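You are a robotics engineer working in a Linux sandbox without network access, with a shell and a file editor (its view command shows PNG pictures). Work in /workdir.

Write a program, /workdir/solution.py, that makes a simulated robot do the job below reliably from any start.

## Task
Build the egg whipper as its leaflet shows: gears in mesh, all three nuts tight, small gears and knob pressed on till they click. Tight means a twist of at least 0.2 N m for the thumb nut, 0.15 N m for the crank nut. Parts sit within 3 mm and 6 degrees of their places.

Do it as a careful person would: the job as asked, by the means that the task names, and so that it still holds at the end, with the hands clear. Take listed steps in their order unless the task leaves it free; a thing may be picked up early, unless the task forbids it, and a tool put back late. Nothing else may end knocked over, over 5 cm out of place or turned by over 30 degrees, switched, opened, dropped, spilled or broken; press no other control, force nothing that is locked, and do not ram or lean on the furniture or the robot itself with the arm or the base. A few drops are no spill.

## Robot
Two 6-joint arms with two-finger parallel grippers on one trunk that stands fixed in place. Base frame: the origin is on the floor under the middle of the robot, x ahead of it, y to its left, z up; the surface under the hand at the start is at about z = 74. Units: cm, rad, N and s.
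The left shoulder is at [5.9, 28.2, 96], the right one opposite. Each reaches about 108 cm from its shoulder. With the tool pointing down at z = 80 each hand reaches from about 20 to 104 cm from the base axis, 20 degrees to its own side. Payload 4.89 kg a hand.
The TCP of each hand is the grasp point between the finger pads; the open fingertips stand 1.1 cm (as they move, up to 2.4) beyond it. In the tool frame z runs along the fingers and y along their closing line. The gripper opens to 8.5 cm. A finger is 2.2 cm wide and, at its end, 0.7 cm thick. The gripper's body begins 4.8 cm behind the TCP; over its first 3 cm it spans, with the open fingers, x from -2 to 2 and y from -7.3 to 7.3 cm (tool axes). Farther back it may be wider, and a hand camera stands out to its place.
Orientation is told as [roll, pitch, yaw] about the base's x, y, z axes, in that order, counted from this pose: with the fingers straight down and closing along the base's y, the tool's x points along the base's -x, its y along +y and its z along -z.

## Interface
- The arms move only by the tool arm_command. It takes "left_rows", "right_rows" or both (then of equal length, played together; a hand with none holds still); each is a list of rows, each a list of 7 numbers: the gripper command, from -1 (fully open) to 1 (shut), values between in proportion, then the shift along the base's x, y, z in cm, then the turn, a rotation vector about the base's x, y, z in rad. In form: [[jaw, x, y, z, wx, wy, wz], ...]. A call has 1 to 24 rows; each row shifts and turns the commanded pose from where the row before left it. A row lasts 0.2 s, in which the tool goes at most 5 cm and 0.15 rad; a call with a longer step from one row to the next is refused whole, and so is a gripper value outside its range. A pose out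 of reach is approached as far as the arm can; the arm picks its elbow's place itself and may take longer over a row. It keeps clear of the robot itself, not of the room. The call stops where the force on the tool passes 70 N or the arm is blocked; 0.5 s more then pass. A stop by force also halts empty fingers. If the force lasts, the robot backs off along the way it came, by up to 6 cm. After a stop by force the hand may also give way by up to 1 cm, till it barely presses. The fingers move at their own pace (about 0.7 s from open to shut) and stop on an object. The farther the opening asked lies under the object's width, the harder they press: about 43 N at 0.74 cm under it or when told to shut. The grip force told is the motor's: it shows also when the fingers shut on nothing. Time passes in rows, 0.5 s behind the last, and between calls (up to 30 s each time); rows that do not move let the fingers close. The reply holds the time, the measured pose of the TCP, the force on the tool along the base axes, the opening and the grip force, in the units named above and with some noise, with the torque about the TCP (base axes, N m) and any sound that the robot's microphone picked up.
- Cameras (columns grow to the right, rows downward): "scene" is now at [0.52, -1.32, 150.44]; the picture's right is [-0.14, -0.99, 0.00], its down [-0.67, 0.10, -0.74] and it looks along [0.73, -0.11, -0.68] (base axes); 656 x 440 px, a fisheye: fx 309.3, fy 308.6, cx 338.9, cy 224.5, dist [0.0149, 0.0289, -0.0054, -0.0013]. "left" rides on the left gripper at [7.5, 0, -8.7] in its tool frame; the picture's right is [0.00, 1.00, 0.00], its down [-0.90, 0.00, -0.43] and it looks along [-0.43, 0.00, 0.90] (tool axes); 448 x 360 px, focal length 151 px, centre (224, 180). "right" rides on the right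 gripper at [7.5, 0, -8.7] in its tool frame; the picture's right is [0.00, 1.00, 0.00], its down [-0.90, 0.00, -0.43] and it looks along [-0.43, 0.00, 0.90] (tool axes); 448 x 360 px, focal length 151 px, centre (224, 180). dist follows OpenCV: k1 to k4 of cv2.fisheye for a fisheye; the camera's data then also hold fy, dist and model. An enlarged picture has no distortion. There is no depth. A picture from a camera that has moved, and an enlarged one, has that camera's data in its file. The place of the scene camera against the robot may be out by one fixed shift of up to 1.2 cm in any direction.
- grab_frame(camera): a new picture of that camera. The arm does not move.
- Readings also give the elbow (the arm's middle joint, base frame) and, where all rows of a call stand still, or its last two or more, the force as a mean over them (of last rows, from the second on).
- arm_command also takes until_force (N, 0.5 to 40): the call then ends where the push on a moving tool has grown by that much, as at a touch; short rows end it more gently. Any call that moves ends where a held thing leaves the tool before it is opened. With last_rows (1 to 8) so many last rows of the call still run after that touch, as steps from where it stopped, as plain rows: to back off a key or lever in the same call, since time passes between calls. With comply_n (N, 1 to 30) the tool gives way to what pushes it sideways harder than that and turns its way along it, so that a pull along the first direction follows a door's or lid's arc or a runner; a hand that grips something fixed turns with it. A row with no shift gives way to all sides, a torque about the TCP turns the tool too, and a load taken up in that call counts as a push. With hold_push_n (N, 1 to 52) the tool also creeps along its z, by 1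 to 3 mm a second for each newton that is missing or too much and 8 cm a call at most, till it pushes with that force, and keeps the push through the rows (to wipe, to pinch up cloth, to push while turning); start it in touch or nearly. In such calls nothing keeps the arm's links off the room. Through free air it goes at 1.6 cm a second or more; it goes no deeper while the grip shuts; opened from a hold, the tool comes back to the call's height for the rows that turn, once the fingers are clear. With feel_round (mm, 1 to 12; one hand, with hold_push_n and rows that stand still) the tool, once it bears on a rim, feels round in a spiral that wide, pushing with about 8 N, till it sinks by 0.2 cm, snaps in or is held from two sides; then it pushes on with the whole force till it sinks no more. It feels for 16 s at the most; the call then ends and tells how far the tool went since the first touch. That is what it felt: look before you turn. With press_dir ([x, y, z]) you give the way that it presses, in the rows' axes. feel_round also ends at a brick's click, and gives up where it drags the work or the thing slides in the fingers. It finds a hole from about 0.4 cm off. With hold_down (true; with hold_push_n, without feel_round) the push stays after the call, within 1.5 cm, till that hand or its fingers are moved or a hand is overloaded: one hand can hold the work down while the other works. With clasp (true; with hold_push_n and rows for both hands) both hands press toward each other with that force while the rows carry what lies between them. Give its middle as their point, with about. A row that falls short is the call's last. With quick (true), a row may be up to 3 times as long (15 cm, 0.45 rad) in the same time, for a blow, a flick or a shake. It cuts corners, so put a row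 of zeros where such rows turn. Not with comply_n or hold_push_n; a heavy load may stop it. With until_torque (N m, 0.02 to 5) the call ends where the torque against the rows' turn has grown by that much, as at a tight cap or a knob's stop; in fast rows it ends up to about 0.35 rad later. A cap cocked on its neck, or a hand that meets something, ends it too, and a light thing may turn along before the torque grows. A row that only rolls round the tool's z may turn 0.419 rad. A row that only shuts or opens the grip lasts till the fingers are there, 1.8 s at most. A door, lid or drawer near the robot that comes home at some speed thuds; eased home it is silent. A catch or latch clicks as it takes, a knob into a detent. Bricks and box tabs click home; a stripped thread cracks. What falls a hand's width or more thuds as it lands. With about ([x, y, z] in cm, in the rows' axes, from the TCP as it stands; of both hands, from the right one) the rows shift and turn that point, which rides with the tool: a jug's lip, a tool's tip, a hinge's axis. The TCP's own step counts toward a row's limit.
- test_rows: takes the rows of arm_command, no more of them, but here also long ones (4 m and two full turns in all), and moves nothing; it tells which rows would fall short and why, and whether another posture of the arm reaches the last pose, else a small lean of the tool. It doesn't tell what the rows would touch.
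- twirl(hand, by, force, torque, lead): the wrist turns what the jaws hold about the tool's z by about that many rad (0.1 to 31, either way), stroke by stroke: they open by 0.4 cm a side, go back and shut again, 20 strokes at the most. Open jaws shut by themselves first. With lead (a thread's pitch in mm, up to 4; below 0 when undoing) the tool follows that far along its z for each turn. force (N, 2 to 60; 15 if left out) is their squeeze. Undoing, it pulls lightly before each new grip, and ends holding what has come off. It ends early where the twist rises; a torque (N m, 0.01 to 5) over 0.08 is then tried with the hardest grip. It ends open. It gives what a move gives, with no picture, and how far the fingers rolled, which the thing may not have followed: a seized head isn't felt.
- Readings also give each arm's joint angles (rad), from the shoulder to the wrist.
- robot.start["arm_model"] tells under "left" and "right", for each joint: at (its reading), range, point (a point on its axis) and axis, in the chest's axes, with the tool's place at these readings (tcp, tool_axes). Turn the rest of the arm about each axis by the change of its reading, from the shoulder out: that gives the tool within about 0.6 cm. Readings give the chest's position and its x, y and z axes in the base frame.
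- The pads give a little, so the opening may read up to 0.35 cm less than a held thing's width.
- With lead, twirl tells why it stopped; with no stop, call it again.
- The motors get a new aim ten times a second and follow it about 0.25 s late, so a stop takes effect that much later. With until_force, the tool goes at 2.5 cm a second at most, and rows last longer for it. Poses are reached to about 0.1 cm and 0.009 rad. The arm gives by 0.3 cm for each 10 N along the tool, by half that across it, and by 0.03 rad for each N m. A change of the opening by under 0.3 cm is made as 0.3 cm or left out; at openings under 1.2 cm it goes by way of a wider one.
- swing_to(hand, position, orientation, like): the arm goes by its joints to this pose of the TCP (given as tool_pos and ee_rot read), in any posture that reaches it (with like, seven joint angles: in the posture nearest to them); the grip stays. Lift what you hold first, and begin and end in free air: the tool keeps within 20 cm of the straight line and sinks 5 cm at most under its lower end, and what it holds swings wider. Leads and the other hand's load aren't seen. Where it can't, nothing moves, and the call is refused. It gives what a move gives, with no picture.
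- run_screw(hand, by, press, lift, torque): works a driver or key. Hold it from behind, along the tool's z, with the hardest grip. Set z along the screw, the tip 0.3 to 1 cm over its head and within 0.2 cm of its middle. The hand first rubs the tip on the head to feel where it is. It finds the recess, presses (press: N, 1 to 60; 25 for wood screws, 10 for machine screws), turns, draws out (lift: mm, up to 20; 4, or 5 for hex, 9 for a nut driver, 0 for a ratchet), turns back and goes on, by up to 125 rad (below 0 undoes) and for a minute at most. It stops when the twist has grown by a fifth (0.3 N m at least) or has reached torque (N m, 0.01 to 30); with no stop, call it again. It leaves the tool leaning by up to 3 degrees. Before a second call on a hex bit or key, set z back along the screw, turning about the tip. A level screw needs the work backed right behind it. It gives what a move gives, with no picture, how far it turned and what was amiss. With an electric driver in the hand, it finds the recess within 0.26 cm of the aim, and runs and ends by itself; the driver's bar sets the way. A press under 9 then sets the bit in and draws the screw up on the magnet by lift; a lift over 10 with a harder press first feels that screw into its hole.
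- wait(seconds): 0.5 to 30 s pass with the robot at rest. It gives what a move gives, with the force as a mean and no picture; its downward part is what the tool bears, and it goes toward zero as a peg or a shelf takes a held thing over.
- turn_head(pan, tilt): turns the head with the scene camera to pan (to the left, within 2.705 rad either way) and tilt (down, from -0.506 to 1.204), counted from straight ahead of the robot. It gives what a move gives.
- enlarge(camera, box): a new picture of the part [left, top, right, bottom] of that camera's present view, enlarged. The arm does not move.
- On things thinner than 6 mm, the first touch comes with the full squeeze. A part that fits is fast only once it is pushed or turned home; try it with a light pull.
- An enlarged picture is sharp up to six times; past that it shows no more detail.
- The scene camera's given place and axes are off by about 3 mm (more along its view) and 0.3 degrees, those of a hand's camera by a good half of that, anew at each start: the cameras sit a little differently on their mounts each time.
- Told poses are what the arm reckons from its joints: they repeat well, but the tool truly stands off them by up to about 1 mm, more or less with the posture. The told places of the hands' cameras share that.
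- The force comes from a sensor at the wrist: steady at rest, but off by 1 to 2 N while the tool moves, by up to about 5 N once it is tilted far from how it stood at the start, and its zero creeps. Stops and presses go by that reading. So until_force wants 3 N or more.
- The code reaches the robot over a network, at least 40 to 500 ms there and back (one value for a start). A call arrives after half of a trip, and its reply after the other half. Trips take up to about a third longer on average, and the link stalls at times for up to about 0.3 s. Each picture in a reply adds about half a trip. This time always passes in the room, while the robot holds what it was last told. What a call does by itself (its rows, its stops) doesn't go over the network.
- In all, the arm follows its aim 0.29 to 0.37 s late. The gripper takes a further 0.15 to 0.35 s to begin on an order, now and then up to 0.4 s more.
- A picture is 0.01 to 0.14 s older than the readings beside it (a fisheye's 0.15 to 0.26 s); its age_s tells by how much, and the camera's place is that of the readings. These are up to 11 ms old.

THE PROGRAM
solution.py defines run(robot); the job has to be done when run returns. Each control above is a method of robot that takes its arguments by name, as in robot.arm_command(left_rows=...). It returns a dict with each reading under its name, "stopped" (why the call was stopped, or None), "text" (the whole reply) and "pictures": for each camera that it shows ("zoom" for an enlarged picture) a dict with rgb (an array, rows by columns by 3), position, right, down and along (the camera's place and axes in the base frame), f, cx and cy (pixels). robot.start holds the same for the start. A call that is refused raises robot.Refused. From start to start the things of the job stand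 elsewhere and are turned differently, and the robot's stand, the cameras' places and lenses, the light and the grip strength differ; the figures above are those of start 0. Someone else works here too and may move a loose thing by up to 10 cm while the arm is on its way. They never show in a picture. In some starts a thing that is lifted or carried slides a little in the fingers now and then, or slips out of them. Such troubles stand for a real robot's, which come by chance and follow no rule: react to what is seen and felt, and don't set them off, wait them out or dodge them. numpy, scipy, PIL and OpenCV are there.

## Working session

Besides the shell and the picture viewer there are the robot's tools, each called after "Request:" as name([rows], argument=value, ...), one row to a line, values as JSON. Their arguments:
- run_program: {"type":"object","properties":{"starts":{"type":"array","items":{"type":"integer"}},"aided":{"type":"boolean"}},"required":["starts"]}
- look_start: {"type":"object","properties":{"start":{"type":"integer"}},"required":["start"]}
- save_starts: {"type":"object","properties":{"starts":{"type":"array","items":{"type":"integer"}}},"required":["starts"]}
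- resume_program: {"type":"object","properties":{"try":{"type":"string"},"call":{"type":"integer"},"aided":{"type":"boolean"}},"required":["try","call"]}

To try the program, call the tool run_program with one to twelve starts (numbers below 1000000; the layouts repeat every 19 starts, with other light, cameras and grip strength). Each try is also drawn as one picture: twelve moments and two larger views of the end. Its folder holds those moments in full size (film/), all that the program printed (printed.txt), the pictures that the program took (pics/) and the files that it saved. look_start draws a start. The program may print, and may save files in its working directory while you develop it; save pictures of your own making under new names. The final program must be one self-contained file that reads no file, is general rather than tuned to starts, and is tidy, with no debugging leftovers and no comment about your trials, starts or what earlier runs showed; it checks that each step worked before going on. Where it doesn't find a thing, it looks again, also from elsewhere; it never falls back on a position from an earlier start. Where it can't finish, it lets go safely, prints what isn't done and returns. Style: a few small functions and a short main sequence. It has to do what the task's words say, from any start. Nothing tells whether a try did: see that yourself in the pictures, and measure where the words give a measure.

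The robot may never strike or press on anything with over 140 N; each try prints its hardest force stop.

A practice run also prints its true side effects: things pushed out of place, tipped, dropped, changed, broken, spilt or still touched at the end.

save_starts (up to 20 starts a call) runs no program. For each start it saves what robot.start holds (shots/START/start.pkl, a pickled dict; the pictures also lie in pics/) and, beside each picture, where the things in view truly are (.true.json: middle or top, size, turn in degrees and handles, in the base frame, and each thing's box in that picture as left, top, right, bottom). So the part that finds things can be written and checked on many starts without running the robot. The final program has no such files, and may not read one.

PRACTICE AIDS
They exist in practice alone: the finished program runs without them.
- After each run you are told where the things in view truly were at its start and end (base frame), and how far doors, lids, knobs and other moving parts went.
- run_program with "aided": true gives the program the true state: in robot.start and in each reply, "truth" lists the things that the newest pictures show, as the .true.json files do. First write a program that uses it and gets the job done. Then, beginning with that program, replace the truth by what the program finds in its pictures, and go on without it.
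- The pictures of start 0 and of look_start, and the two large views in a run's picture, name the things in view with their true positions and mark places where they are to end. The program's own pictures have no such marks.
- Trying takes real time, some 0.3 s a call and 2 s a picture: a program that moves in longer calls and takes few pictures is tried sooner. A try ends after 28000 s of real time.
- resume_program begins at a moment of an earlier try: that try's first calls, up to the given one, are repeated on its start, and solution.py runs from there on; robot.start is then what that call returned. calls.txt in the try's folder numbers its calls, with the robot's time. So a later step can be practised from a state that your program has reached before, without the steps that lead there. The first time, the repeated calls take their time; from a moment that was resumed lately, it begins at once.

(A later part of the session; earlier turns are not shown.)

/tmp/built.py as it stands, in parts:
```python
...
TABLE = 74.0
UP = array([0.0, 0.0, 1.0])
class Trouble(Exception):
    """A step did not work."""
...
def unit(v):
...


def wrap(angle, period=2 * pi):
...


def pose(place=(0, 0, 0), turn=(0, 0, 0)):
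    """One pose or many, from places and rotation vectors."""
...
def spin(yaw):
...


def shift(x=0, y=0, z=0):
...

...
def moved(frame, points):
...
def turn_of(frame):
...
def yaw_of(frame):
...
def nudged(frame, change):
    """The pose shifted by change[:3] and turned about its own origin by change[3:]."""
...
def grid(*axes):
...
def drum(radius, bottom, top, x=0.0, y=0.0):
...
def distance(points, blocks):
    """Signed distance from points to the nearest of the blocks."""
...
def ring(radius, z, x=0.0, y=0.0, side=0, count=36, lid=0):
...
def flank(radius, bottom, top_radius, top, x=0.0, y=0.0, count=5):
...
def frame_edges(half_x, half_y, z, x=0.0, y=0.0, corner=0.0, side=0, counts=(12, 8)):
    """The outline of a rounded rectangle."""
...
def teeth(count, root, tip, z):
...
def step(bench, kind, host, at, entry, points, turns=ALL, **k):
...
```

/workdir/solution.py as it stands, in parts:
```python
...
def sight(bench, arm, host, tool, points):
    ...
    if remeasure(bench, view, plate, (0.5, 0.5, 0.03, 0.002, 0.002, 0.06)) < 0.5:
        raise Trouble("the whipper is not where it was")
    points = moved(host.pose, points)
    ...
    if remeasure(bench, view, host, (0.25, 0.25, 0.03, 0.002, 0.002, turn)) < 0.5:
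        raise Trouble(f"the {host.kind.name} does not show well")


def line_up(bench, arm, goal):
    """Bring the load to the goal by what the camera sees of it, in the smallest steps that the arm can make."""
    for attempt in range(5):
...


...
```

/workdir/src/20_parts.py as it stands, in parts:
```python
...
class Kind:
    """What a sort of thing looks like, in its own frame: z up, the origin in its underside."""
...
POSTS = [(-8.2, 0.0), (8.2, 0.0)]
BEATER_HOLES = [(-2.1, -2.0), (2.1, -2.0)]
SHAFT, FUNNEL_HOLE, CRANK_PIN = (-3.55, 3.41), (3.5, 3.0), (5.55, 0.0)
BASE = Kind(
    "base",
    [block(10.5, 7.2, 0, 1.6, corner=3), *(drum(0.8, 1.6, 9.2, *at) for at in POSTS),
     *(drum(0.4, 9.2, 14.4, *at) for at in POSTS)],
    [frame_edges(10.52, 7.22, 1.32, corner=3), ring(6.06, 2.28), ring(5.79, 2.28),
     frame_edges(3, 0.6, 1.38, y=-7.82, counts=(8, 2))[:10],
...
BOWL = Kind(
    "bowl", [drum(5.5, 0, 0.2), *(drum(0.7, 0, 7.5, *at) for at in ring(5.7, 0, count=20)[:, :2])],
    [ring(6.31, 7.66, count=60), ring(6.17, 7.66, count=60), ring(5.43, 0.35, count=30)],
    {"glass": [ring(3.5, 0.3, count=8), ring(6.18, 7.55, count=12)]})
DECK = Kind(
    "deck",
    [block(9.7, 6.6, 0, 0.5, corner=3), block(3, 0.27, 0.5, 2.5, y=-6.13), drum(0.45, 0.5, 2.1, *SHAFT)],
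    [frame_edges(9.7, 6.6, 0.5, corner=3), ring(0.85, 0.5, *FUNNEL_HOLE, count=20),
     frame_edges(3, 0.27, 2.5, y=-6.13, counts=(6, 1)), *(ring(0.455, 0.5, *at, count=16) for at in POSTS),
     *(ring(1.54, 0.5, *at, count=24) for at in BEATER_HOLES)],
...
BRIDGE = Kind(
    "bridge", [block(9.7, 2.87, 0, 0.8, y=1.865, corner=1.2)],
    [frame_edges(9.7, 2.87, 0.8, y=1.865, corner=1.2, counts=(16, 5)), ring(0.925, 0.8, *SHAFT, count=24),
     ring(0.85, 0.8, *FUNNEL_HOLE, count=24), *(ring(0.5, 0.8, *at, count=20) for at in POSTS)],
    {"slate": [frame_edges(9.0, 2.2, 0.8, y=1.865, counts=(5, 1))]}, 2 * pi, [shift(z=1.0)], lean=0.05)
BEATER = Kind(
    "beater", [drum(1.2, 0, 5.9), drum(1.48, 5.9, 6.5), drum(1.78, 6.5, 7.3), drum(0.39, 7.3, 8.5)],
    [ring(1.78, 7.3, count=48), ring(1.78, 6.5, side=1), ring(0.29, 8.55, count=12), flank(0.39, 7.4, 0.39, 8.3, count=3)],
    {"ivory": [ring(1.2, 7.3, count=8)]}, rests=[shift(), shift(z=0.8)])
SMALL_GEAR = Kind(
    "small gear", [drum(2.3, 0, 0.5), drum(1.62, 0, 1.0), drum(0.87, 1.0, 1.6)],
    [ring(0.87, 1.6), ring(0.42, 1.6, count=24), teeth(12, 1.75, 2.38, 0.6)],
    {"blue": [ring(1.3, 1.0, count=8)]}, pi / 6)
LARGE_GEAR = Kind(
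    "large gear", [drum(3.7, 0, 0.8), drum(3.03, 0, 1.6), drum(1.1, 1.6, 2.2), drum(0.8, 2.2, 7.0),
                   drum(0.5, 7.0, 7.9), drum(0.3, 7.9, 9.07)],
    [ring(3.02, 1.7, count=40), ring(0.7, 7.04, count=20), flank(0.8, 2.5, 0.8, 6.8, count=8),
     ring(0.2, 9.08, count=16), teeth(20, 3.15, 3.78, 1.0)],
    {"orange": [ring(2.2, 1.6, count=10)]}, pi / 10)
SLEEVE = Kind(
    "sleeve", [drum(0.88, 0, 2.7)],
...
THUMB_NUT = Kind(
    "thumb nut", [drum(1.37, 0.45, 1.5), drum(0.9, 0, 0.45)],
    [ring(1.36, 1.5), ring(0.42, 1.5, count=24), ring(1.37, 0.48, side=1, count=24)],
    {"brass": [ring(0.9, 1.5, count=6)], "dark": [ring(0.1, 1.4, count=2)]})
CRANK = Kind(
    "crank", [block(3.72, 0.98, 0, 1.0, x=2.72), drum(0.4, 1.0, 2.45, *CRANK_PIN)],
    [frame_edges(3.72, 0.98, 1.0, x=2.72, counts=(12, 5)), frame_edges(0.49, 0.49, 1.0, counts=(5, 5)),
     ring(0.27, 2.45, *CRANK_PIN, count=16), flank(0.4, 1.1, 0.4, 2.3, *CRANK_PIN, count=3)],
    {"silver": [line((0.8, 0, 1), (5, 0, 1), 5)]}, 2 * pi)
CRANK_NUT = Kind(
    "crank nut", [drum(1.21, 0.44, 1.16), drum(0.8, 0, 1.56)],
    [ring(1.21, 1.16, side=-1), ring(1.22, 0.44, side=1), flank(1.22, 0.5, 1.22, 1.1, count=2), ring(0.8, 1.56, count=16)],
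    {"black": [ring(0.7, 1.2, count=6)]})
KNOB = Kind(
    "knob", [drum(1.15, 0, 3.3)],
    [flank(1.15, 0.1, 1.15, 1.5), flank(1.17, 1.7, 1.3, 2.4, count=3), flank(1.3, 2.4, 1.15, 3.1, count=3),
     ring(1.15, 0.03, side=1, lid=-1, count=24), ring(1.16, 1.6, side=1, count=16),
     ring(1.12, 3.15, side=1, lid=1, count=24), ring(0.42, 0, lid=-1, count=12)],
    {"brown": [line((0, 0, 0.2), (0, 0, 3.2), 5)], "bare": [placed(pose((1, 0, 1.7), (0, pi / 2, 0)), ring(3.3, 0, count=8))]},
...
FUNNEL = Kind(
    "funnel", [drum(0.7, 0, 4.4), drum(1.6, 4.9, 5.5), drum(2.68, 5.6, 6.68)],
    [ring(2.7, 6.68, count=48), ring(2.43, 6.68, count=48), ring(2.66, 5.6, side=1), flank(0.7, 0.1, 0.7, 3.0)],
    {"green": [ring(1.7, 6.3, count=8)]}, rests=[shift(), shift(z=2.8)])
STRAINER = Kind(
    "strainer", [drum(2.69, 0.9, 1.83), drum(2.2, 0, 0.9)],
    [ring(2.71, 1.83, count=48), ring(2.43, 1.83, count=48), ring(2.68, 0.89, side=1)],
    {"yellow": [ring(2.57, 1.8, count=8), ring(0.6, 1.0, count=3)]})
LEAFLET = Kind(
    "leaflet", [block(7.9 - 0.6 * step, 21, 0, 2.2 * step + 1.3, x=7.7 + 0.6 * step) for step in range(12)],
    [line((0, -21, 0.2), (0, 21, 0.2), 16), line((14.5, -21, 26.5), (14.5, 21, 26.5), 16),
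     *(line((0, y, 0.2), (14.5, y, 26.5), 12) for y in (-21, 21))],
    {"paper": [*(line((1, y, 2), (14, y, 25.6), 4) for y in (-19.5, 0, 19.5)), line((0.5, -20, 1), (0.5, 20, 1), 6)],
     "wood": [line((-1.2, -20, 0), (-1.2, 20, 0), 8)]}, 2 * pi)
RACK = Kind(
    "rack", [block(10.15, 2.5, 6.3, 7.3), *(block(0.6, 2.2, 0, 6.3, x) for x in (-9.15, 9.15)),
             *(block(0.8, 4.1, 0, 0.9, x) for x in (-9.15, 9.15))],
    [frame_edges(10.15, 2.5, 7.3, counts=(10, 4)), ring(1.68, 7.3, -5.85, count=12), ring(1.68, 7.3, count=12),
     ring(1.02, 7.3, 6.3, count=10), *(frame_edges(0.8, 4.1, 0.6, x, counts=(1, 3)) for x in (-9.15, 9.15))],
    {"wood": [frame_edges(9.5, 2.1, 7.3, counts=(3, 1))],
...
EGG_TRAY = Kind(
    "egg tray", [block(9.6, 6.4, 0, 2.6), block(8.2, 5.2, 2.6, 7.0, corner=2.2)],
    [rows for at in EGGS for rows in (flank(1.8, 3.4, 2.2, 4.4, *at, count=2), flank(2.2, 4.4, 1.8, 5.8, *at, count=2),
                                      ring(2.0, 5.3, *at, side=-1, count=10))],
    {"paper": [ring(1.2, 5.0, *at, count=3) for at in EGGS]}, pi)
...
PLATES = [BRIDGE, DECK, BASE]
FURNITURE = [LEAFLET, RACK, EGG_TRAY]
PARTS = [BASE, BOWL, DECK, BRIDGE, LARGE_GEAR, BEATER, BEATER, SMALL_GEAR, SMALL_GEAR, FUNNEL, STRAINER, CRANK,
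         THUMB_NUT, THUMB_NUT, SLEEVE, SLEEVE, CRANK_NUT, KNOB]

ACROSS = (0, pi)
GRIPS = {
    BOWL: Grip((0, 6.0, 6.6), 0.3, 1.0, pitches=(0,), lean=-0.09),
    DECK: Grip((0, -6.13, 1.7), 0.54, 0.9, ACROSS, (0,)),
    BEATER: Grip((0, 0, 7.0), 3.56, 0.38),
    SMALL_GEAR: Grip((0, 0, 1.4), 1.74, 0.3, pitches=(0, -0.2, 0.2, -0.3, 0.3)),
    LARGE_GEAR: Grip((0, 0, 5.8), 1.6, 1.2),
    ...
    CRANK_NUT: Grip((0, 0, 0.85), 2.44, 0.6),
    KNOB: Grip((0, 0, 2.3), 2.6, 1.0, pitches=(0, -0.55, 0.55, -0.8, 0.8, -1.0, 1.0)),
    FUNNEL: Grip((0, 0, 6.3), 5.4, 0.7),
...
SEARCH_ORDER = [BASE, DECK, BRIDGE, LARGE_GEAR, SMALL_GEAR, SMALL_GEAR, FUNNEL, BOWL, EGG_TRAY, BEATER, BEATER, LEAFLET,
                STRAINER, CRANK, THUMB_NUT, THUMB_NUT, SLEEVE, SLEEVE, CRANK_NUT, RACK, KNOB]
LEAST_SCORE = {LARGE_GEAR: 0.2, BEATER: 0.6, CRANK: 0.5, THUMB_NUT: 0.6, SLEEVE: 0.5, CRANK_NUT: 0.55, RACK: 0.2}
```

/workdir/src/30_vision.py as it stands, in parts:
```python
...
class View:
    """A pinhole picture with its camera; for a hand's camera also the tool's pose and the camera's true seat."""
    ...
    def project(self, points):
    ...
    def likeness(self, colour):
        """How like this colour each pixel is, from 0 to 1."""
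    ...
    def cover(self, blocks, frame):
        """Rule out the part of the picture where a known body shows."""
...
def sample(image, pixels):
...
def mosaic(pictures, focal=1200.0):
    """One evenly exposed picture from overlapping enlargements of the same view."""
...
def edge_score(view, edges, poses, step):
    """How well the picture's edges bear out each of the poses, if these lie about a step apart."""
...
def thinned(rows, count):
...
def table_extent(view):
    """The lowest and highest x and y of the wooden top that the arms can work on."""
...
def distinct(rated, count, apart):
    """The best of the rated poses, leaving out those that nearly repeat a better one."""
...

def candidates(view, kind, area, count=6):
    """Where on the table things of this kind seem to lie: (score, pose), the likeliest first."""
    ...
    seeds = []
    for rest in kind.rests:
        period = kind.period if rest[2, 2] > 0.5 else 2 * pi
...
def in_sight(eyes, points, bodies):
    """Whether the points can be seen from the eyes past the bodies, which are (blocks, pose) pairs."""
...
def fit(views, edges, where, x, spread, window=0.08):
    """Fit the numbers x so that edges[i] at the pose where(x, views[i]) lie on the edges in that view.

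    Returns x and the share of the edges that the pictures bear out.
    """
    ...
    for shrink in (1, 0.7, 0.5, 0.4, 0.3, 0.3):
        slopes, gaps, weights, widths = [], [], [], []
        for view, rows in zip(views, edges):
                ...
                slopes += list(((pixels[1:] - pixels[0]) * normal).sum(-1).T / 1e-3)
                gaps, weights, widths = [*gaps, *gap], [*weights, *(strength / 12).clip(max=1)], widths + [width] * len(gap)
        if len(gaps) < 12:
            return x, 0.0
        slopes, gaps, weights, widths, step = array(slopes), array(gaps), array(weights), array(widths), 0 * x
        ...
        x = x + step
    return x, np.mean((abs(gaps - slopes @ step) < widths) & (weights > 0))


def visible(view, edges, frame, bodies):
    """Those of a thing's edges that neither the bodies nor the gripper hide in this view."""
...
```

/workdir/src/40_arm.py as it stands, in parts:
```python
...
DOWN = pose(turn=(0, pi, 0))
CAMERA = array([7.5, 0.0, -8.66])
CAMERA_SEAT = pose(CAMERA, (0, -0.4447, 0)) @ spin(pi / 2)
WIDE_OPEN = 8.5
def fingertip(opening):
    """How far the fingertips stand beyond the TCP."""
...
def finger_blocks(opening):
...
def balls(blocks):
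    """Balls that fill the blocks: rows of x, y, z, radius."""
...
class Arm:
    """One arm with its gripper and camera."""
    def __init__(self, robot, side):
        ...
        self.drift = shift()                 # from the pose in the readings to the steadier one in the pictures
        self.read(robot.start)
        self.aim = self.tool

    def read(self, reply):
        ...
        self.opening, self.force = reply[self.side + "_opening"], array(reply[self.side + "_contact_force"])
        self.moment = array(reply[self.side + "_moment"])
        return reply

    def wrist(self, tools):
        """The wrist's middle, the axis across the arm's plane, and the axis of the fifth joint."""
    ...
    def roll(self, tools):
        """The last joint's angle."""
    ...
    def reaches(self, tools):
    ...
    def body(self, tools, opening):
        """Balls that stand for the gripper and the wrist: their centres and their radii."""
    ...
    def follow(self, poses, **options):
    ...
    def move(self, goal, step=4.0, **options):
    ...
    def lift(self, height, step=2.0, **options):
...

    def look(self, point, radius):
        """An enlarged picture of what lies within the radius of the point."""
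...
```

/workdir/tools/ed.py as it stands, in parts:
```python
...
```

View /tmp/vv.png

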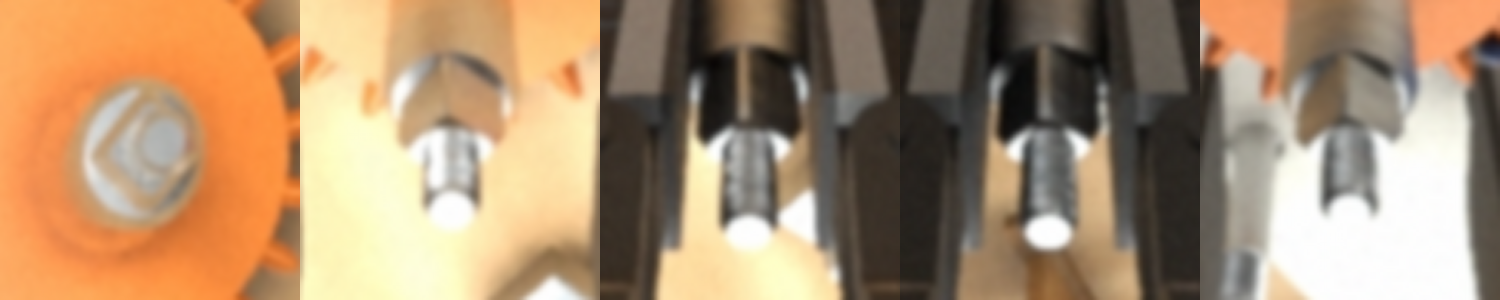

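```bash
cd /workdir && cp -r src /tmp/src_ctx4
python3 - <<'E'
exec(open('/workdir/tools/ed.py').read())
# ---- parts
sub('src/20_parts.py',
 ("""    [ring(3.02, 1.7, count=40), ring(0.7, 7.04, count=20), flank(0.8, 2.5, 0.8, 6.8, count=8),
     ring(0.2, 9.08, count=16), teeth(20, 3.15, 3.78, 1.0)],""",
  """    [ring(3.02, 1.7, count=40), ring(0.7, 7.04, count=20), flank(0.8, 2.5, 0.8, 6.8, count=8),
     ring(0.2, 9.08, count=16), flank(0.3, 8.1, 0.3, 8.9, count=3), teeth(20, 3.15, 3.78, 1.0)],"""),
 ("""SLEEVE = Kind(""", """SQUARE_END = np.vstack([frame_edges(0.45, 0.45, z, side=side, counts=(6, 6)) for z, side in ((7.04, 1), (7.8, 0))])
SLEEVE = Kind("""),
 ("pitches=(0, -0.55, 0.55, -0.8, 0.8, -1.0, 1.0)", "pitches=(0, -0.3, 0.3, -0.55, 0.55, -0.68, 0.68, -0.85, 0.85, -1.0, 1.0)"),
 ("""PARTS = [BASE, BOWL, DECK, BRIDGE, LARGE_GEAR, BEATER, BEATER, SMALL_GEAR, SMALL_GEAR, FUNNEL, STRAINER, CRANK,
         THUMB_NUT, THUMB_NUT, SLEEVE, SLEEVE, CRANK_NUT, KNOB]
""",""),
 ("FURNITURE = [LEAFLET, RACK, EGG_TRAY]\n",""))
# ---- vision
sub('src/30_vision.py',
 ('''def candidates(view, kind, area, count=6):''','''def candidates(view, kind, area, count=6, rests=None):'''),
 ("for rest in kind.rests:","for rest in rests or kind.rests:"),
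 ("    Returns x and the share of the edges that the pictures bear out.","    Returns x and the share of the edges that the least favourable picture bears out."),
 ("slopes, gaps, weights, widths = [], [], [], []","slopes, gaps, weights, widths, ends = [], [], [], [], []"),
 ("""widths + [width] * len(gap)
""","""widths + [width] * len(gap)
            ends.append(len(gaps))
"""),
 ("""    return x, np.mean((abs(gaps - slopes @ step) < widths) & (weights > 0))""",
  """    borne_out = (abs(gaps - slopes @ step) < widths) & (weights > 0)
    return x, min(some.sum() / max(len(some), 12) for some in np.split(borne_out, ends[:-1]))"""))
# ---- arm
sub('src/40_arm.py',
 ("""        self.read(robot.start)
""","""        self.sounds = []
        self.read(robot.start)
"""),
 ("""        self.moment = array(reply[self.side + "_moment"])
""","""        self.moment = array(reply[self.side + "_moment"])
        self.sounds.append(reply.get("heard"))
"""),
 ("""    def look(self, point, radius):""",'''    def twirl(self, angle, **options):
        reply = self.read(self.robot.twirl(hand=self.side, by=float(angle), **options))
        self.aim, self.jaw = self.tool, 1 - 2 * self.opening / WIDE_OPEN
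        return reply

    def holds(self):
        """Whether the fingers stand as far apart as their load is wide."""
        width = GRIPS[self.load.kind].width if self.load else np.inf
        return abs(self.opening - width + 0.1) < 0.45 and self.opening > 0.3 * width

    def look(self, point, radius):'''))
E
cat > src/50_bench.py <<'E'
# ---------------------------------------------------------------- the bench and the way over it

TALLEST = 9.5       # of the loose things
TURNING_HAND = [drum(2.9, -1.2, 2.4), drum(4.5, -3.4, -1), drum(7.2, -8, -3.2), drum(9.5, -12, -8),
                drum(6, -18, -12), drum(18, -31, -18)]


@dataclass(eq=False)
class Thing:
    kind: Kind
    pose: np.ndarray
    mounted: bool = False

    @property
    def middle(self):
        return moved(self.pose, self.kind.middle[None])[0]


class Bench:
    """The robot, and what is known to stand on the table."""

    def __init__(self, robot):
        self.robot, self.things, self.area = robot, [], None
        self.arms = [Arm(robot, "left"), Arm(robot, "right")]
        self.head_mount = shift()

    def all(self, kind, mounted=False):
        return [thing for thing in self.things if thing.kind is kind and thing.mounted == mounted]

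    def other(self, arm):
        return self.arms[arm is self.arms[0]]

    def bodies(self, near, reach, skip=None):
        """The solid bodies within reach of the points, but for the thing to skip and what the hands hold."""
        skipped = [skip] + [arm.load for arm in self.arms]
        return [(thing.kind.blocks, thing.pose) for thing in self.things if thing not in skipped
                and norm(near[..., :2] - thing.pose[:2, 3], axis=-1).min() < reach + thing.kind.radius]

    def hiding(self, thing):
        """The bodies that may hide the thing from a hand's camera."""
        held = [(arm.load.kind.blocks, arm.tool @ arm.hold) for arm in self.arms if arm.load not in (None, thing)]
        return self.bodies(thing.pose[:3, 3], thing.kind.radius + 10, thing) + held

    def gaps(self, arm, tools, opening, skip=None, carried=False, floor=0.0):
        """For each pose of the tool, how far each ball of the arm (and its load) keeps from the room."""
        centres, radii = arm.body(tools, opening)
        if carried and arm.load:
            load = balls(arm.load.kind.blocks)
            centres, radii = np.concatenate([centres, moved(tools @ arm.hold, load[:, :3])], -2), np.r_[radii, load[:, 3]]
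        gaps = np.minimum(centres[..., 2] - TABLE - floor, 99 if self.area is None else self.area[1, 0] - centres[..., 0])
        other = self.other(arm)
        for blocks, frame in self.bodies(centres, 8, skip) + ([(TURNING_HAND, other.tool)] if other.load else []):
            gaps = np.minimum(gaps, distance(moved(inv(frame), centres), blocks))
        return gaps - radii

    def clearance(self, arm, tools, floor=0.0):
        return self.gaps(arm, tools, arm.opening, carried=True, floor=floor).min(-1)

    def route(self, arm, goal):
        """The shortest of some plain routes that keeps clear of everything and passes over whatever may lie loose."""
        ends = array([arm.aim, goal])
        needed = min(2.0, self.clearance(arm, ends).min() - 0.15)
        inward = unit((arm.shoulder - ends[:, :3, 3]) * [1, 1, 0])
        plans = [[]]
        for height, backs in itertools.product(TABLE + np.arange(13, 44, 3), itertools.product((0, 2.5, 7, 15), repeat=2)):
            plans.append([pose(back * way + UP * max(height - end[2, 3], 0)) @ end for end, way, back in zip(ends, inward, backs)])
        for plan in sorted(plans, key=lambda plan: norm(np.diff(array([ends[0], *plan, goal])[:, :3, 3], axis=0), axis=1).sum()):
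            if plan and not (arm.reaches(array(plan)).all() and self.clearance(arm, array(plan)).min() > needed):
                continue
            legs = [leg for leg in zip([ends[0], *plan], [*plan, goal]) if norm(leg[1] - leg[0]) > 1e-6] or [ends]
            poses = np.concatenate([arm.between(*leg, step=1.5) for leg in legs])
            away = norm(poses[:, None, :2, 3] - ends[:, :2, 3], axis=2).min(1) > 3.0
            floor = (TALLEST + 0.5 - needed) * away[:, None]
            if arm.reaches(poses[:-1]).all() and self.clearance(arm, poses, floor).min() > needed:
                return np.concatenate([arm.between(*leg) for leg in legs])
        raise Trouble(f"the {arm.side} arm finds no clear way")

    def travel(self, arm, goal):
        if not self.other(arm).load:
            self.park(self.other(arm))
        arm.follow(self.route(arm, goal))

    def park(self, arm):
        if norm(arm.aim - arm.rest) > 1:
            arm.follow(self.route(arm, arm.rest))

    def vantage(self, arm, tool, points, skip=None):
        """A clear pose near the tool's from which the camera sees the points, as nearly from above as may be."""
        middle = points.mean(0)
        above = (middle - moved(tool, CAMERA[None])[0]) * [1, 1, 0]
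        steps = np.arange(-12, 12.1, 2.0)
        tools = pose(grid(steps, steps, [3, 5.5, 8, 10.5, 14, 19]) + above) @ tool
        eyes = moved(tools, CAMERA[None])[:, 0]
        costs = norm(eyes[:, :2] - middle[:2], axis=1) / (eyes[:, 2] - middle[2]).clip(1) + 0.02 * (eyes[:, 2] - middle[2])
        seen = moved(inv(tools @ CAMERA_SEAT), middle[None])[:, 0]
        good = arm.reaches(tools) & (abs(seen[:, :2]) < 0.9 * seen[:, 2:]).all(1)
        good[good] = self.clearance(arm, tools[good], TALLEST - 1) > 1.5 if good.any() else []
        if not good.any():
            raise Trouble(f"the {arm.side} camera cannot get a view")
        tools, eyes, costs = tools[good], eyes[good], costs[good]
        bodies = self.bodies(middle, 12, skip) + [(finger_blocks(arm.opening), tools)]
        if arm.load:
            bodies.append((arm.load.kind.blocks, tools @ arm.hold))
        return tools[(costs - 2 * in_sight(eyes, points, bodies).mean(-1)).argmin()]
E
cat > src/55_finding.py <<'E'
# ---------------------------------------------------------------- finding things

def overview(bench):
    """The whole table from the head's camera, with both arms out of the way."""
    for arm in bench.arms:
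        bench.park(arm)
    bench.robot.turn_head(pan=0, tilt=0.8)
    boxes = [[u - 72, v - 72, u + 72, v + 72] for u in (338, 225, 455) for v in (275, 175)]
    pictures = [bench.robot.enlarge(camera="scene", box=box)["pictures"]["zoom"] for box in boxes]
    return View(mosaic(pictures), mount=bench.head_mount)


def survey(bench):
    view = overview(bench)
    bench.area = table_extent(view)
    for kind in SEARCH_ORDER:
        for frame in likely(view, kind, bench.area)[:1]:
            bench.things.append(Thing(kind, frame))
            view.cover(kind.blocks, frame)


def likely(view, kind, area, count=6):
    return [frame for score, frame in candidates(view, kind, area, count) if score > LEAST_SCORE.get(kind, 0.3)]


def square(centre, half):
    return centre[:2] + array([[-half], [half]])


def table_views(bench):
    """Views that cover the table, each with the area that it is good for: the head's first, then the hands'."""
    yield overview(bench), bench.area
    for place in grid((86, 62, 38), (14, -12, 40, -38), [TABLE]):
        arm = bench.arms[int(place[1] < 0)]
        tool = pose(place + 26 * UP) @ DOWN
        bench.travel(arm, bench.vantage(arm, tool @ spin(-arm.roll(tool)), place[None]))
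        yield arm.look(place, 20), square(place, 19).clip(*bench.area)


def sightings(bench, kind):
    """Things that may be of this kind: those that are known, then those that a new search turns up."""
    yield from bench.all(kind)
    for view, area in table_views(bench):
        for thing in bench.things:
            if thing.mounted or thing.kind in GRIPS:
                view.cover(thing.kind.blocks, thing.pose)
        for frame in likely(view, kind, area)[:2]:
            bench.things.append(Thing(kind, frame))
            yield bench.things[-1]


def find(bench, kind, examine):
    """The first thing of this kind that stands up to a close look, and what that look gave."""
    for thing in sightings(bench, kind):
        result = examine(thing)
        if result:
            return thing, result
        bench.things.remove(thing)
    raise Trouble(f"the {kind.name} cannot be found")


def calibrate(bench, arm, base):
    """Learn how the hand's camera truly sits, from views of the base at several turns of the wrist."""
    middle, views = base.pose[:3, 3] + 5 * UP, []
    for yaw in (-2.2, -0.7, 0.8, 2.3):
        tool = shift(*middle[:2], TABLE + 24) @ DOWN
        bench.travel(arm, tool @ spin(yaw - arm.roll(tool)))
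        views.append(arm.look(middle, 13))
    found = likely(views[0], BASE, square(middle, 4))
    if not found:
        return False
    frame, _ = refine(views, BASE, found[0], (0.5, 0.5, 0.2, 0.003, 0.003, 0.05), [])

    def mount(x):
        return pose(CAMERA + x[6:9], x[9:]) @ pose(-CAMERA)

    edges = [visible(view, BASE.edges, frame, [(BASE.blocks, frame)]) for view in views]
    frame[2, 3] = TABLE
    x, support = fit(views, edges, lambda x, view: view.tool @ inv(view.tool @ mount(x)) @ nudged(frame, x[:6]), np.zeros(12),
                     array([0.5, 0.5, 0.01, 0.002, 0.002, 0.05, 0.3, 0.3, 0.3, 0.006, 0.006, 0.006]), window=0.4)
    if support > 0.6:
        arm.mount, base.pose = mount(x), nudged(frame, x[:6])
    return support > 0.6


def take_stock(bench):
    """Find the parts, and set all three cameras right by the base."""
    def examine(base):
        seen = base.pose
        return all(calibrate(bench, arm, base) for arm in bench.arms) and list((base.pose - seen)[:2, 3])

    survey(bench)
    base, error = find(bench, BASE, examine)
    base.mounted = True
    if norm(error) < 2.5:
        bench.head_mount = shift(*error)
        for thing in bench.things:
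            thing.pose = thing.pose if thing is base else bench.head_mount @ thing.pose


def resting_spread(kind):
    return array([0.2, 0.2, 0.1 + 8 * kind.lean, 0.004 + kind.lean, 0.004 + kind.lean, 0.08])


def inspect(bench, arm, thing, tool):
    """Look down on a loose thing and measure it. Returns the view, or None if the thing is not about there."""
    kind = thing.kind
    bench.travel(arm, bench.vantage(arm, tool, moved(thing.pose, thinned(kind.edges, 16)[:, :3]), thing))
    for reach in (3.0, 12.0):
        wide = arm.look(thing.middle, kind.span + reach + 1)
        for mounted in bench.all(kind, mounted=True):
            wide.cover(kind.blocks, mounted.pose)
        found = [(score - 0.01 * norm((frame - thing.pose)[:2, 3]), frame)
                 for score, frame in candidates(wide, kind, square(thing.pose[:3, 3], reach + 1), 4)]
        if not found:
            continue
        guess = Thing(kind, max(found, key=lambda one: one[0])[1])
        if norm((guess.pose - thing.pose)[:2, 3]) > 4:
            thing.pose, tool = guess.pose, pose((guess.pose - thing.pose)[:3, 3]) @ tool
            bench.travel(arm, bench.vantage(arm, tool, moved(thing.pose, thinned(kind.edges, 16)[:, :3]), thing))
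        view = arm.look(guess.middle, kind.span + 0.7)
        frames = [guess.pose] + ([guess.pose @ pose((0, 0, kind.height), (pi, 0, 0))] if kind is KNOB else [])
        fits = [refine([view], kind, frame, resting_spread(kind), bench.hiding(thing)) for frame in frames]
        frame, support = max(fits, key=lambda one: edge_score(view, kind.edges, one[0][None], 0.05)[0])
        if support > 0.55:
            thing.pose = frame
            return view


def bare_places(bench, radius):
    """Places on the table with room for a thing of this radius, the roomiest first."""
    view = overview(bench)
    xs, ys = np.arange(30, 90, 0.5), np.arange(-50, 50, 0.5)
    places = grid(xs, ys, [TABLE])
    bare = sample(view.likeness("bare"), view.project(places)) > 0.2
    for blocks, frame in bench.bodies(places, 0):
        bare &= distance(moved(inv(frame), places + 0.5 * UP), [one[:5] + [-99, 99] for one in blocks]) > 0.5
    room = 0.5 * cv2.distanceTransform(np.pad(bare.reshape(len(xs), -1), 1).astype("u1"), cv2.DIST_L2, 5)[1:-1, 1:-1].ravel()
    rated = [(rate, pose(place)) for rate, place in zip(room[room > radius + 1], places[room > radius + 1])]
    return [frame for _, frame in distinct(rated, 16, 6.0)] if rated else []
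E
cat > src/60_hands.py <<'E'
# ---------------------------------------------------------------- picking up and putting down

ANY_TURN = spin(np.arange(24) * pi / 12)


def grasps(thing):
    """The poses of the tool that would grip the thing where it lies, one list for each pitch."""
    grip, frame = GRIPS[thing.kind], thing.pose
    if frame[2, 2] > 0.7:
        frames, below = frame @ spin(grip.yaws) @ pose(grip.point, (grip.lean, 0, 0)), grip.below
        if thing.kind.period > pi:
            frames = frame @ pose(grip.point) @ spin(grip.yaws)
    else:
        point = moved(frame, array([grip.point]))[0]
        frames = pose(point) @ spin(np.arctan2(frame[1, 2], frame[0, 2]) + array(ACROSS))
        below = min(point[2] - TABLE - 0.2, 1.5)
    out = []
    for pitch in grip.pitches:
        sine = np.sin(pitch)
        aside = np.clip(1.4 * sine, -0.45, 0.45)
        depth = (below - (1.1 - abs(aside)) * abs(sine)) / np.cos(pitch)
        out.append(frames @ pose(turn=(0, pitch, 0)) @ DOWN @ shift(aside, 0, depth - fingertip(grip.width)))
    return out


def awkwardness(bench, arm, tools, opening, skip=None):
    """How tight each pose of the tool is for the arm; infinite where it cannot be taken."""
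    able = arm.reaches(tools) & arm.reaches(shift(z=6) @ tools) & (tools[:, 2, 2] < -0.45)
    costs, tools = np.full(len(tools), np.inf), tools[able]
    if able.any():
        gaps = bench.gaps(arm, tools, opening, skip)
        tight = np.where(gaps.min(-1) > -0.1, np.log1p(np.exp(-gaps / 0.8).sum(-1)), np.inf)
        costs[able] = tight + 0.03 * arm.roll(tools) ** 2 + 2.5 * abs(1 + tools[:, 2, 2]) ** 0.5
    return costs


def plan_grasp(bench, thing, seats, arms, upright=False):
    """The cost, arm, grasp and seat that suit best both where the thing lies and where it goes; None if none does."""
    width, plans = GRIPS[thing.kind].width, []
    for arm, tools in itertools.product(arms, grasps(thing)):
        costs = awkwardness(bench, arm, tools, width + 1.3, thing) + 0.04 * abs(tools[:, 1, 3] - arm.shoulder[1])
        costs += 0.1 * norm((tools - arm.aim)[:, :3, :3], axis=(1, 2))
        for i in np.argsort(costs)[:2]:
            there = seats @ inv(thing.pose) @ tools[i]
            if np.isfinite(costs[i]) and not (upright and there[0, 2, 2] > -0.998):
                totals = costs[i] + awkwardness(bench, arm, there, width + 0.8, thing)
                plans.append((totals.min(), arm, tools[i], seats[totals.argmin()]))
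    return min((plan for plan in plans if np.isfinite(plan[0])), key=lambda plan: plan[0], default=None)


def best_seat(bench, arm, seats):
    """Of the seats, the one that the arm can best bring its load to."""
    tools = seats @ inv(arm.hold)
    costs = awkwardness(bench, arm, tools, arm.opening + 0.8) + 0.2 * norm((tools - arm.aim)[:, :3, :3], axis=(1, 2))
    if not np.isfinite(costs.min()):
        raise Trouble(f"the {arm.load.kind.name} cannot be brought there as it is held")
    return seats[costs.argmin()]


def feel_down(arm, depth, force=5.0, step=0.3):
    """Go down by the depth, or until something is touched; returns how much of the way is left."""
    goal = arm.aim[2, 3] - depth
    reply = arm.lift(-depth, step, until_force=force)
    return arm.tool[2, 3] - goal if reply["stopped"] else 0.0


def check_hold(arm, spread=(0.02, 0.02, 0.02, 0.005, 0.01, 0.005)):
    """Measure how the load sits in the fingers; it may have slid."""
    thing, kind = arm.load, arm.load.kind
    if not arm.holds():
        raise Trouble(f"the {kind.name} is not in the fingers")
    thing.pose = arm.tool @ arm.hold
    view = arm.look(thing.middle, kind.span + 1.0)
    before = arm.tool @ arm.hold
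    frame, support = refine([view], kind, before, spread, [], np.maximum(spread, (0.15, 0.1, 0.15, 0, 0, 0)), arm.tool)
    if support < 0.65:
        frame, support = max((frame, support), refine([view], kind, before, (0.6, 0.3, 0.8, 0.05, 0.25, 0.1), [], axes=arm.tool),
                             key=lambda one: one[1])
    if support < 0.5:
        raise Trouble(f"the {kind.name} has shifted in the fingers")
    thing.pose, arm.hold = frame, inv(arm.tool) @ frame


def pick(bench, arm, thing, tool, first_view):
    """Take the thing up with the tool at this pose, after a second look at it from just above."""
    kind, grip = thing.kind, GRIPS[thing.kind]
    hold, above = inv(tool) @ thing.pose, min(kind.height - grip.point[2], 2.0) + grip.below + 0.8
    arm.jaw = 1 - 2 * min(grip.width + 1.4, WIDE_OPEN) / WIDE_OPEN
    bench.travel(arm, shift(z=above + 1) @ tool)
    view = arm.look(thing.middle, kind.span + 0.7)
    frame, support = refine([first_view, view], kind, thing.pose, resting_spread(kind) / 2, bench.hiding(thing))
    if support < 0.55:
        raise Trouble(f"the {kind.name} has moved")
    thing.pose = frame
    arm.move(shift(z=above) @ frame @ inv(hold))
    if feel_down(arm, above, step=0.4) > 0.2:
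        arm.lift(above)
        raise Trouble(f"the fingers met something beside the {kind.name}")
    arm.open_to(0)
    arm.load, arm.hold = thing, inv(arm.tool) @ thing.pose
    check_hold(arm, (0.04, 0.15, 0.06, 0.015, 0.01, 0.03))
    arm.lift(3.0, 0.7)


def let_go(arm):
    """Open the fingers and draw them off."""
    thing = arm.load
    thing.pose = arm.tool @ arm.hold
    arm.open_to(GRIPS[thing.kind].width + 1.0)
    arm.load = None
    arm.lift(3.0)
    return thing


def set_down(bench, arm, places):
    """Stand or lay the load on the table at one of these poses."""
    check_hold(arm)
    place = best_seat(bench, arm, places)
    bench.travel(arm, shift(z=2.0) @ place @ inv(arm.hold))
    check_hold(arm)
    arm.move(shift(z=1.5) @ place @ inv(arm.hold))
    feel_down(arm, 3.0, step=0.2)
    let_go(arm)


def look_over(bench, thing, seats, upright):
    """Inspect the thing with the arm that is likely to take it; returns that arm and its view, or None."""
    plan = plan_grasp(bench, thing, seats, bench.arms, upright) or plan_grasp(bench, thing, thing.pose[None], bench.arms)
    if plan:
        _, arm, tool, _ = plan
    else:
        arm = bench.arms[int(thing.middle[1] < 0)]
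        tool = pose(thing.middle, (0, -0.3, 0)) @ DOWN
    arm.jaw = 1 - 2 * min(GRIPS[thing.kind].width + 1.4, WIDE_OPEN) / WIDE_OPEN
    view = inspect(bench, arm, thing, tool)
    return view and (arm, view)


def handier_places(bench, thing, arm, seats, upright):
    """Poses on the table to which this arm can bring the thing, and from which it gets on better."""
    places = array(bare_places(bench, thing.kind.radius + 2.0)).reshape(-1, 4, 4)
    places = places[np.argsort(norm(places[:, :2, 3] - (thing.middle + seats[0, :3, 3])[:2] / 2, axis=1))]
    bench.things.remove(thing)
    try:
        standing = [place for place in places[:8] if plan_grasp(bench, Thing(thing.kind, place), seats, bench.arms, upright)]
    finally:
        bench.things.append(thing)
    poses = (array(standing[:4]).reshape(-1, 1, 4, 4) @ ANY_TURN).reshape(-1, 4, 4)
    if len(poses) and (thing.pose[2, 2] > 0.7 or plan_grasp(bench, thing, poses, [arm])):
        return poses
    toward = np.arctan2(*(arm.shoulder - thing.middle)[1::-1]) - np.arctan2(*thing.pose[1::-1, 2])
    lying = spin(toward + array([-0.5, 0, 0.5])) @ pose(-thing.middle * [1, 1, 0] - TABLE * UP) @ thing.pose
    return (places[:4, None] @ lying).reshape(-1, 4, 4)


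def fetch(bench, kind, seats, upright):
    """Get a thing of this kind into a hand that can take it to one of the seats; returns that arm."""
    for _ in range(4):
        thing, (arm, view) = find(bench, kind, lambda thing: look_over(bench, thing, seats, upright))
        plan = plan_grasp(bench, thing, seats, [arm], upright)
        if plan:
            pick(bench, arm, thing, plan[2], view)
            return arm
        if plan_grasp(bench, thing, seats, [bench.other(arm)], upright):
            continue
        places = handier_places(bench, thing, arm, seats, upright)
        plan = len(places) and plan_grasp(bench, thing, places, [arm])
        if not plan:
            break
        pick(bench, arm, thing, plan[2], view)
        set_down(bench, arm, places)
    raise Trouble(f"the {kind.name} cannot be gripped where it lies")


def free_hands(bench):
    """After trouble: put down what is still held, and note where anything has fallen."""
    for arm in sorted(bench.arms, key=lambda arm: bool(arm.load)):
        arm.read(bench.robot.wait(seconds=0.5))
        arm.aim = arm.tool
        if arm.load and not arm.holds():
            thing = let_go(arm)
            thing.pose = shift(*thing.pose[:2, 3], TABLE) @ spin(yaw_of(thing.pose)) @ thing.kind.rests[0]
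        elif arm.load:
            thing, frame = arm.load, arm.tool @ arm.hold
            if frame[2, 3] < TABLE + 1.5:
                let_go(arm)
                continue
            places = array(bare_places(bench, thing.kind.radius + 2.0)).reshape(-1, 1, 4, 4)
            set_down(bench, arm, (places @ ANY_TURN[::3]).reshape(-1, 4, 4))
E
cat > src/70_steps.py <<'E'
# ---------------------------------------------------------------- mounting a part

def remeasure(bench, view, part, spread):
    """Measure a mounted part anew; a plate takes the whole assembly along. Returns whether it showed well."""
    frame, support = refine([view], part.kind, part.pose, spread, bench.hiding(part))
    if support > 0.5:
        shift_part(bench, part, frame)
    return support > 0.5


def shift_part(bench, part, frame):
    change = frame @ inv(part.pose)
    for thing in bench.things:
        if thing is part or thing.mounted and part.kind in PLATES:
            thing.pose = change @ thing.pose


def measure_assembly(bench, arm):
    """Measure where the whipper stands, by its topmost plate."""
    plate = next(thing for kind in PLATES for thing in bench.all(kind, mounted=True))
    kind, spread = plate.kind, (0.5, 0.5, 0.03, 0.002, 0.002, 0.06)
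    if remeasure(bench, arm.look(plate.middle, kind.span), plate, spread):
        return
    view = arm.look(plate.middle, kind.span + 12)
    for _, frame in candidates(view, kind, square(plate.pose[:3, 3], 12), 1, [shift(z=plate.pose[2, 3] - TABLE)]):
        shift_part(bench, plate, shift(*frame[:2, 3], plate.pose[2, 3]) @ spin(yaw_of(frame)))
    raise Trouble("the whipper is not where it was")


def sight(bench, arm, host, tool, marks):
    """Measure the assembly and then the host from above the marks, which are points in its frame."""
    bench.travel(arm, bench.vantage(arm, tool, moved(host.pose, marks)))
    measure_assembly(bench, arm)
    points = moved(host.pose, marks)
    view = arm.look(points.mean(0), norm(points - points.mean(0), axis=1).max() + 1.2)
    spread = (0.25, 0.25, 0.03, 0.002, 0.002, 0.05 if host.kind is CRANK else 0.002)
    if host.kind is CRANK:
        turn_to_fit(view, host, CRANK.edges, 0.3)
    if not remeasure(bench, view, host, spread):
        raise Trouble(f"the {host.kind.name} does not show well")
    if arm.load.kind is CRANK:
        turn_to_fit(view, host, SQUARE_END, 0.04)


def turn_to_fit(view, thing, edges, blur):
    """Turn a thing about its own axis to where the edges fit the view best."""
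    poses = thing.pose @ spin(np.arange(720) * pi / 360)
    thing.pose = poses[edge_score(view, edges, poses, blur).argmax()]


def meshed(bench, arm, seat):
    """The seat, turned so that a gear in the hand meets the gaps of its neighbour."""
    mates = bench.all(SMALL_GEAR, mounted=True)
    if arm.load.kind not in (SMALL_GEAR, LARGE_GEAR) or not mates:
        return seat
    mate, tooth = min(mates, key=lambda gear: norm((gear.pose - seat)[:2, 3])), arm.load.kind.period
    remeasure(bench, arm.look(mate.middle, 3), mate, (0.1, 0.1, 0.03, 0.002, 0.002, 0.27))
    bearing = np.arctan2(*(seat - mate.pose)[1::-1, 3])
    wanted = bearing + pi + tooth * (0.5 - (yaw_of(mate.pose) - bearing) / mate.kind.period)
    return seat @ spin(wrap(wanted - yaw_of(seat), tooth))


def line_up(arm, goal):
    """Bring the load to the goal by what the camera sees of it, in the smallest steps that the arm can make."""
    for attempt in range(5):
        check_hold(arm)
        turn = turn_of(goal @ inv(arm.load.pose))
        turn = 0.009 * np.round(turn / 0.009) * (abs(turn) > 0.005 + 0.002 * attempt)
        target = nudged(arm.aim, np.r_[0, 0, 0, turn])
        way = (goal - target @ arm.hold)[:3, 3]
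        way = 0.1 * np.round(way / 0.1) * (abs(way) > array([0.055, 0.055, 0.2]) + 0.005 * attempt)
        if not (way.any() or turn.any()):
            return
        arm.move(pose(way) @ target, 1.0)


def lower_into(arm, seat, step):
    """Lower the load into its seat, feeling round where it catches; returns whether it got there."""
    def height():
        return (arm.tool @ arm.hold - seat)[2, 3] - step.proud

    feel_down(arm, height() + 0.6, 6.0)
    for _ in range(2):
        if height() > 0.3 and arm.holds():
            arm.follow([arm.aim] * 2, hold_push_n=8, feel_round=3, press_dir=[0, 0, -1])
    if not arm.holds():
        raise Trouble(f"the {step.kind.name} has left the fingers")
    if -0.5 < height() < 0.3:
        return True
    arm.lift(step.entry + 1 - step.proud - height(), 0.5)
    return False


def insert(bench, arm, step, host):
    """Put the load into its seat on the host, and keep hold of it; returns the seat."""
    for _ in range(3):
        seat = best_seat(bench, arm, step.seats(host))
        sight(bench, arm, host, shift(z=step.entry) @ seat @ inv(arm.hold), step.marks)
        seat = meshed(bench, arm, best_seat(bench, arm, step.seats(host)))
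        above = shift(z=step.entry + 1) @ seat
        check_hold(arm)
        bench.travel(arm, above @ inv(arm.hold))
        line_up(arm, above)
        arm.sounds.clear()
        if lower_into(arm, seat, step):
            return seat
    raise Trouble(f"the {step.kind.name} does not go in")


def press(bench, arm):
    """Push the load on until it clicks."""
    for force in (30, 38):
        if "snap" not in arm.sounds:
            feel_down(arm, 1.8, force, 0.15)
    if "snap" not in arm.sounds:
        raise Trouble(f"the {arm.load.kind.name} does not click")


def screw(arm, twist):
    """Run the nut in the fingers down its thread, and tighten it to the twist."""
    for _ in range(6):
        reply = arm.twirl(31, torque=twist, lead=THREAD_PITCH)
        if reply["stopped"]:
            return
    raise Trouble(f"the {arm.load.kind.name} does not get tight")


def tighten_thumb_nut(bench, arm):
    screw(arm, 0.28)


def tighten_crank_nut(bench, arm):
    """The other hand stands in the crank's way while the nut is tightened; then the crank is turned as in the leaflet."""
    crank, other = bench.all(CRANK, mounted=True)[0], bench.other(arm)
    stop = pose((4.6, 0, 0.5), (0, pi / 3, 0)) @ spin(array(ACROSS)) @ DOWN @ shift(z=-fingertip(0))
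    tools = (crank.pose @ ANY_TURN[2:-1, None] @ stop).reshape(-1, 4, 4)
    costs = awkwardness(bench, other, tools, 0) + awkwardness(bench, other, tools @ shift(z=-9), 0)
    costs += 0.1 * abs(tools[:, 1, 3] - 24 * tools[:, 1, 2] - other.shoulder[1])
    if not np.isfinite(costs.min()):
        raise Trouble("the other hand cannot reach the crank")
    tool, other.jaw = tools[costs.argmin()], 1.0
    bench.travel(other, tool @ shift(z=-9))
    other.move(tool, 1.5)
    screw(arm, 0.22)
    other.move(tool @ shift(z=-9), 1.5)
    bench.park(other)
    wanted = yaw_of(bench.all(BASE, mounted=True)[0].pose) + CRANK_BEARING
    arm.twirl((np.arctan2(*-tool[1::-1, 2]) + 0.35 - wanted - 0.1) % (2 * pi) + 0.1)
    crank.pose = crank.pose @ spin(wanted - yaw_of(crank.pose))


def confirm(bench, arm, thing, seat):
    """See that the part, let go of, sits where it should."""
    view = arm.look(thing.middle, thing.kind.span + 1)
    seat = seat @ spin(wrap(yaw_of(thing.pose) - yaw_of(seat)))
    frame, support = refine([view], thing.kind, seat, (0.2, 0.2, 0.3, 0.02, 0.02, 0.03), bench.hiding(thing))
    if support < 0.5 or norm((frame - seat)[:3, 3]) > 0.45:
        raise Trouble(f"the {thing.kind.name} does not sit in its place")
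    thing.pose, thing.mounted = shift(*frame[:2, 3], seat[2, 3]) @ spin(yaw_of(frame)), True


# ---------------------------------------------------------------- the leaflet's steps

@dataclass
class Step:
    kind: Kind
    host: Kind                   # what it goes on
    place: tuple                 # where it ends, in the host's frame
    entry: float                 # how far above that place it first meets the host
    marks: np.ndarray            # the points of the host that it has to find its way over or into
    proud: float = 0.0           # how far above its place it comes to rest by itself
    finish: object = None        # what takes it the rest of the way
    which: int = 0               # which of the hosts

    def seats(self, host):
        turns = {DECK: ANY_TURN[:1], BRIDGE: ANY_TURN[:1], CRANK: ANY_TURN[::6]}.get(self.kind, ANY_TURN)
        return host.pose @ shift(*self.place) @ turns


def rim(radius, z, *places):
    return np.vstack([ring(radius, z, *at, count=8)[:, :3] for at in places or [(0, 0)]])


THREAD_PITCH = 1.25              # mm
CRANK_BEARING = 3.4              # on the base: over its foot, and away from the funnel
STEPS = [
    Step(BOWL, BASE, (0, 0, 1.6), 12.8, rim(6, 2.3)),
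    Step(DECK, BASE, (0, 0, 9.2), 5.2, rim(0.35, 14.4, *POSTS)),
    *(Step(BEATER, DECK, (*at, -5.95), 6.5, rim(1.54, 0.5, at)) for at in BEATER_HOLES),
    *(Step(SMALL_GEAR, BEATER, (0, 0, 7.3), 1.2, rim(1.3, 7.4), 0.1, press, which) for which in (0, 1)),
    Step(LARGE_GEAR, DECK, (*SHAFT, 0.5), 2.4, np.r_[rim(0.4, 2.1, SHAFT), rim(0.8, 0.5, FUNNEL_HOLE)]),
    *(Step(SLEEVE, BASE, (*at, 9.7), 4.7, rim(0.35, 14.4, at)) for at in POSTS),
    Step(BRIDGE, BASE, (0, 0, 12.4), 6.4, rim(0.35, 14.4, *POSTS)),
    *(Step(THUMB_NUT, BASE, (*at, 13.2), 1.2, rim(0.35, 14.4, at), 0.77, tighten_thumb_nut) for at in POSTS),
    Step(CRANK, LARGE_GEAR, (0, 0, 7.04), 2.05, rim(0.6, 8.0)),
    Step(CRANK_NUT, LARGE_GEAR, (0, 0, 8.04), 1.05, rim(0.3, 9.1), 0.6, tighten_crank_nut),
    Step(KNOB, CRANK, (*CRANK_PIN, 1.0), 1.45, rim(5.55, 2.45), 0.1, press),
    Step(FUNNEL, BRIDGE, (*FUNNEL_HOLE, -3.5), 4.3, rim(0.85, 0.8, FUNNEL_HOLE)),
    Step(STRAINER, FUNNEL, (0, 0, 5.8), 0.9, rim(2.6, 6.7))]


def mount(bench, step):
    host = bench.all(step.host, mounted=True)[step.which]
    arm = fetch(bench, step.kind, step.seats(host), upright=bool(step.finish))
    seat = insert(bench, arm, step, host)
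    if step.finish:
        step.finish(bench, arm)
    confirm(bench, arm, let_go(arm), seat)


def persist(bench, action, *details):
    """Do the action; after trouble, free the hands and try again."""
    for tries_left in reversed(range(4)):
        try:
            return action(bench, *details)
        except (Trouble, bench.robot.Refused) as trouble:
            print(f"Trouble: {trouble}.")
            free_hands(bench)
            if not tries_left:
                raise


def run(robot):
    bench, to_do = Bench(robot), list(STEPS)
    try:
        take_stock(bench)
        while to_do:
            persist(bench, mount, to_do[0])
            to_do.pop(0)
        print("The egg whipper is built.")
    except (Trouble, robot.Refused) as trouble:
        print(f"Stopped: {trouble}. Not mounted: {', '.join(step.kind.name for step in to_do)}.")
    for arm in bench.arms:
        bench.park(arm)
E
grep -n "bench.base\|b\.base\|middle_of" src/*.py tools/dev.py
```

```text
tools/dev.py:48:        if word in t['name']: log('   TRUE', t['name'], 'W', moved(inv(b.base.pose), array([t['centre']]))[0], 'yaw', t['yaw'], 'tilt', t.get('tilt'), t.get('foot_top_z'))
tools/dev.py:52:    q = array([p['right'], p['down'], p['along']]) @ ((b.base.pose[:3, 3] + 10 * UP if point is None else point) - p['position'])
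```

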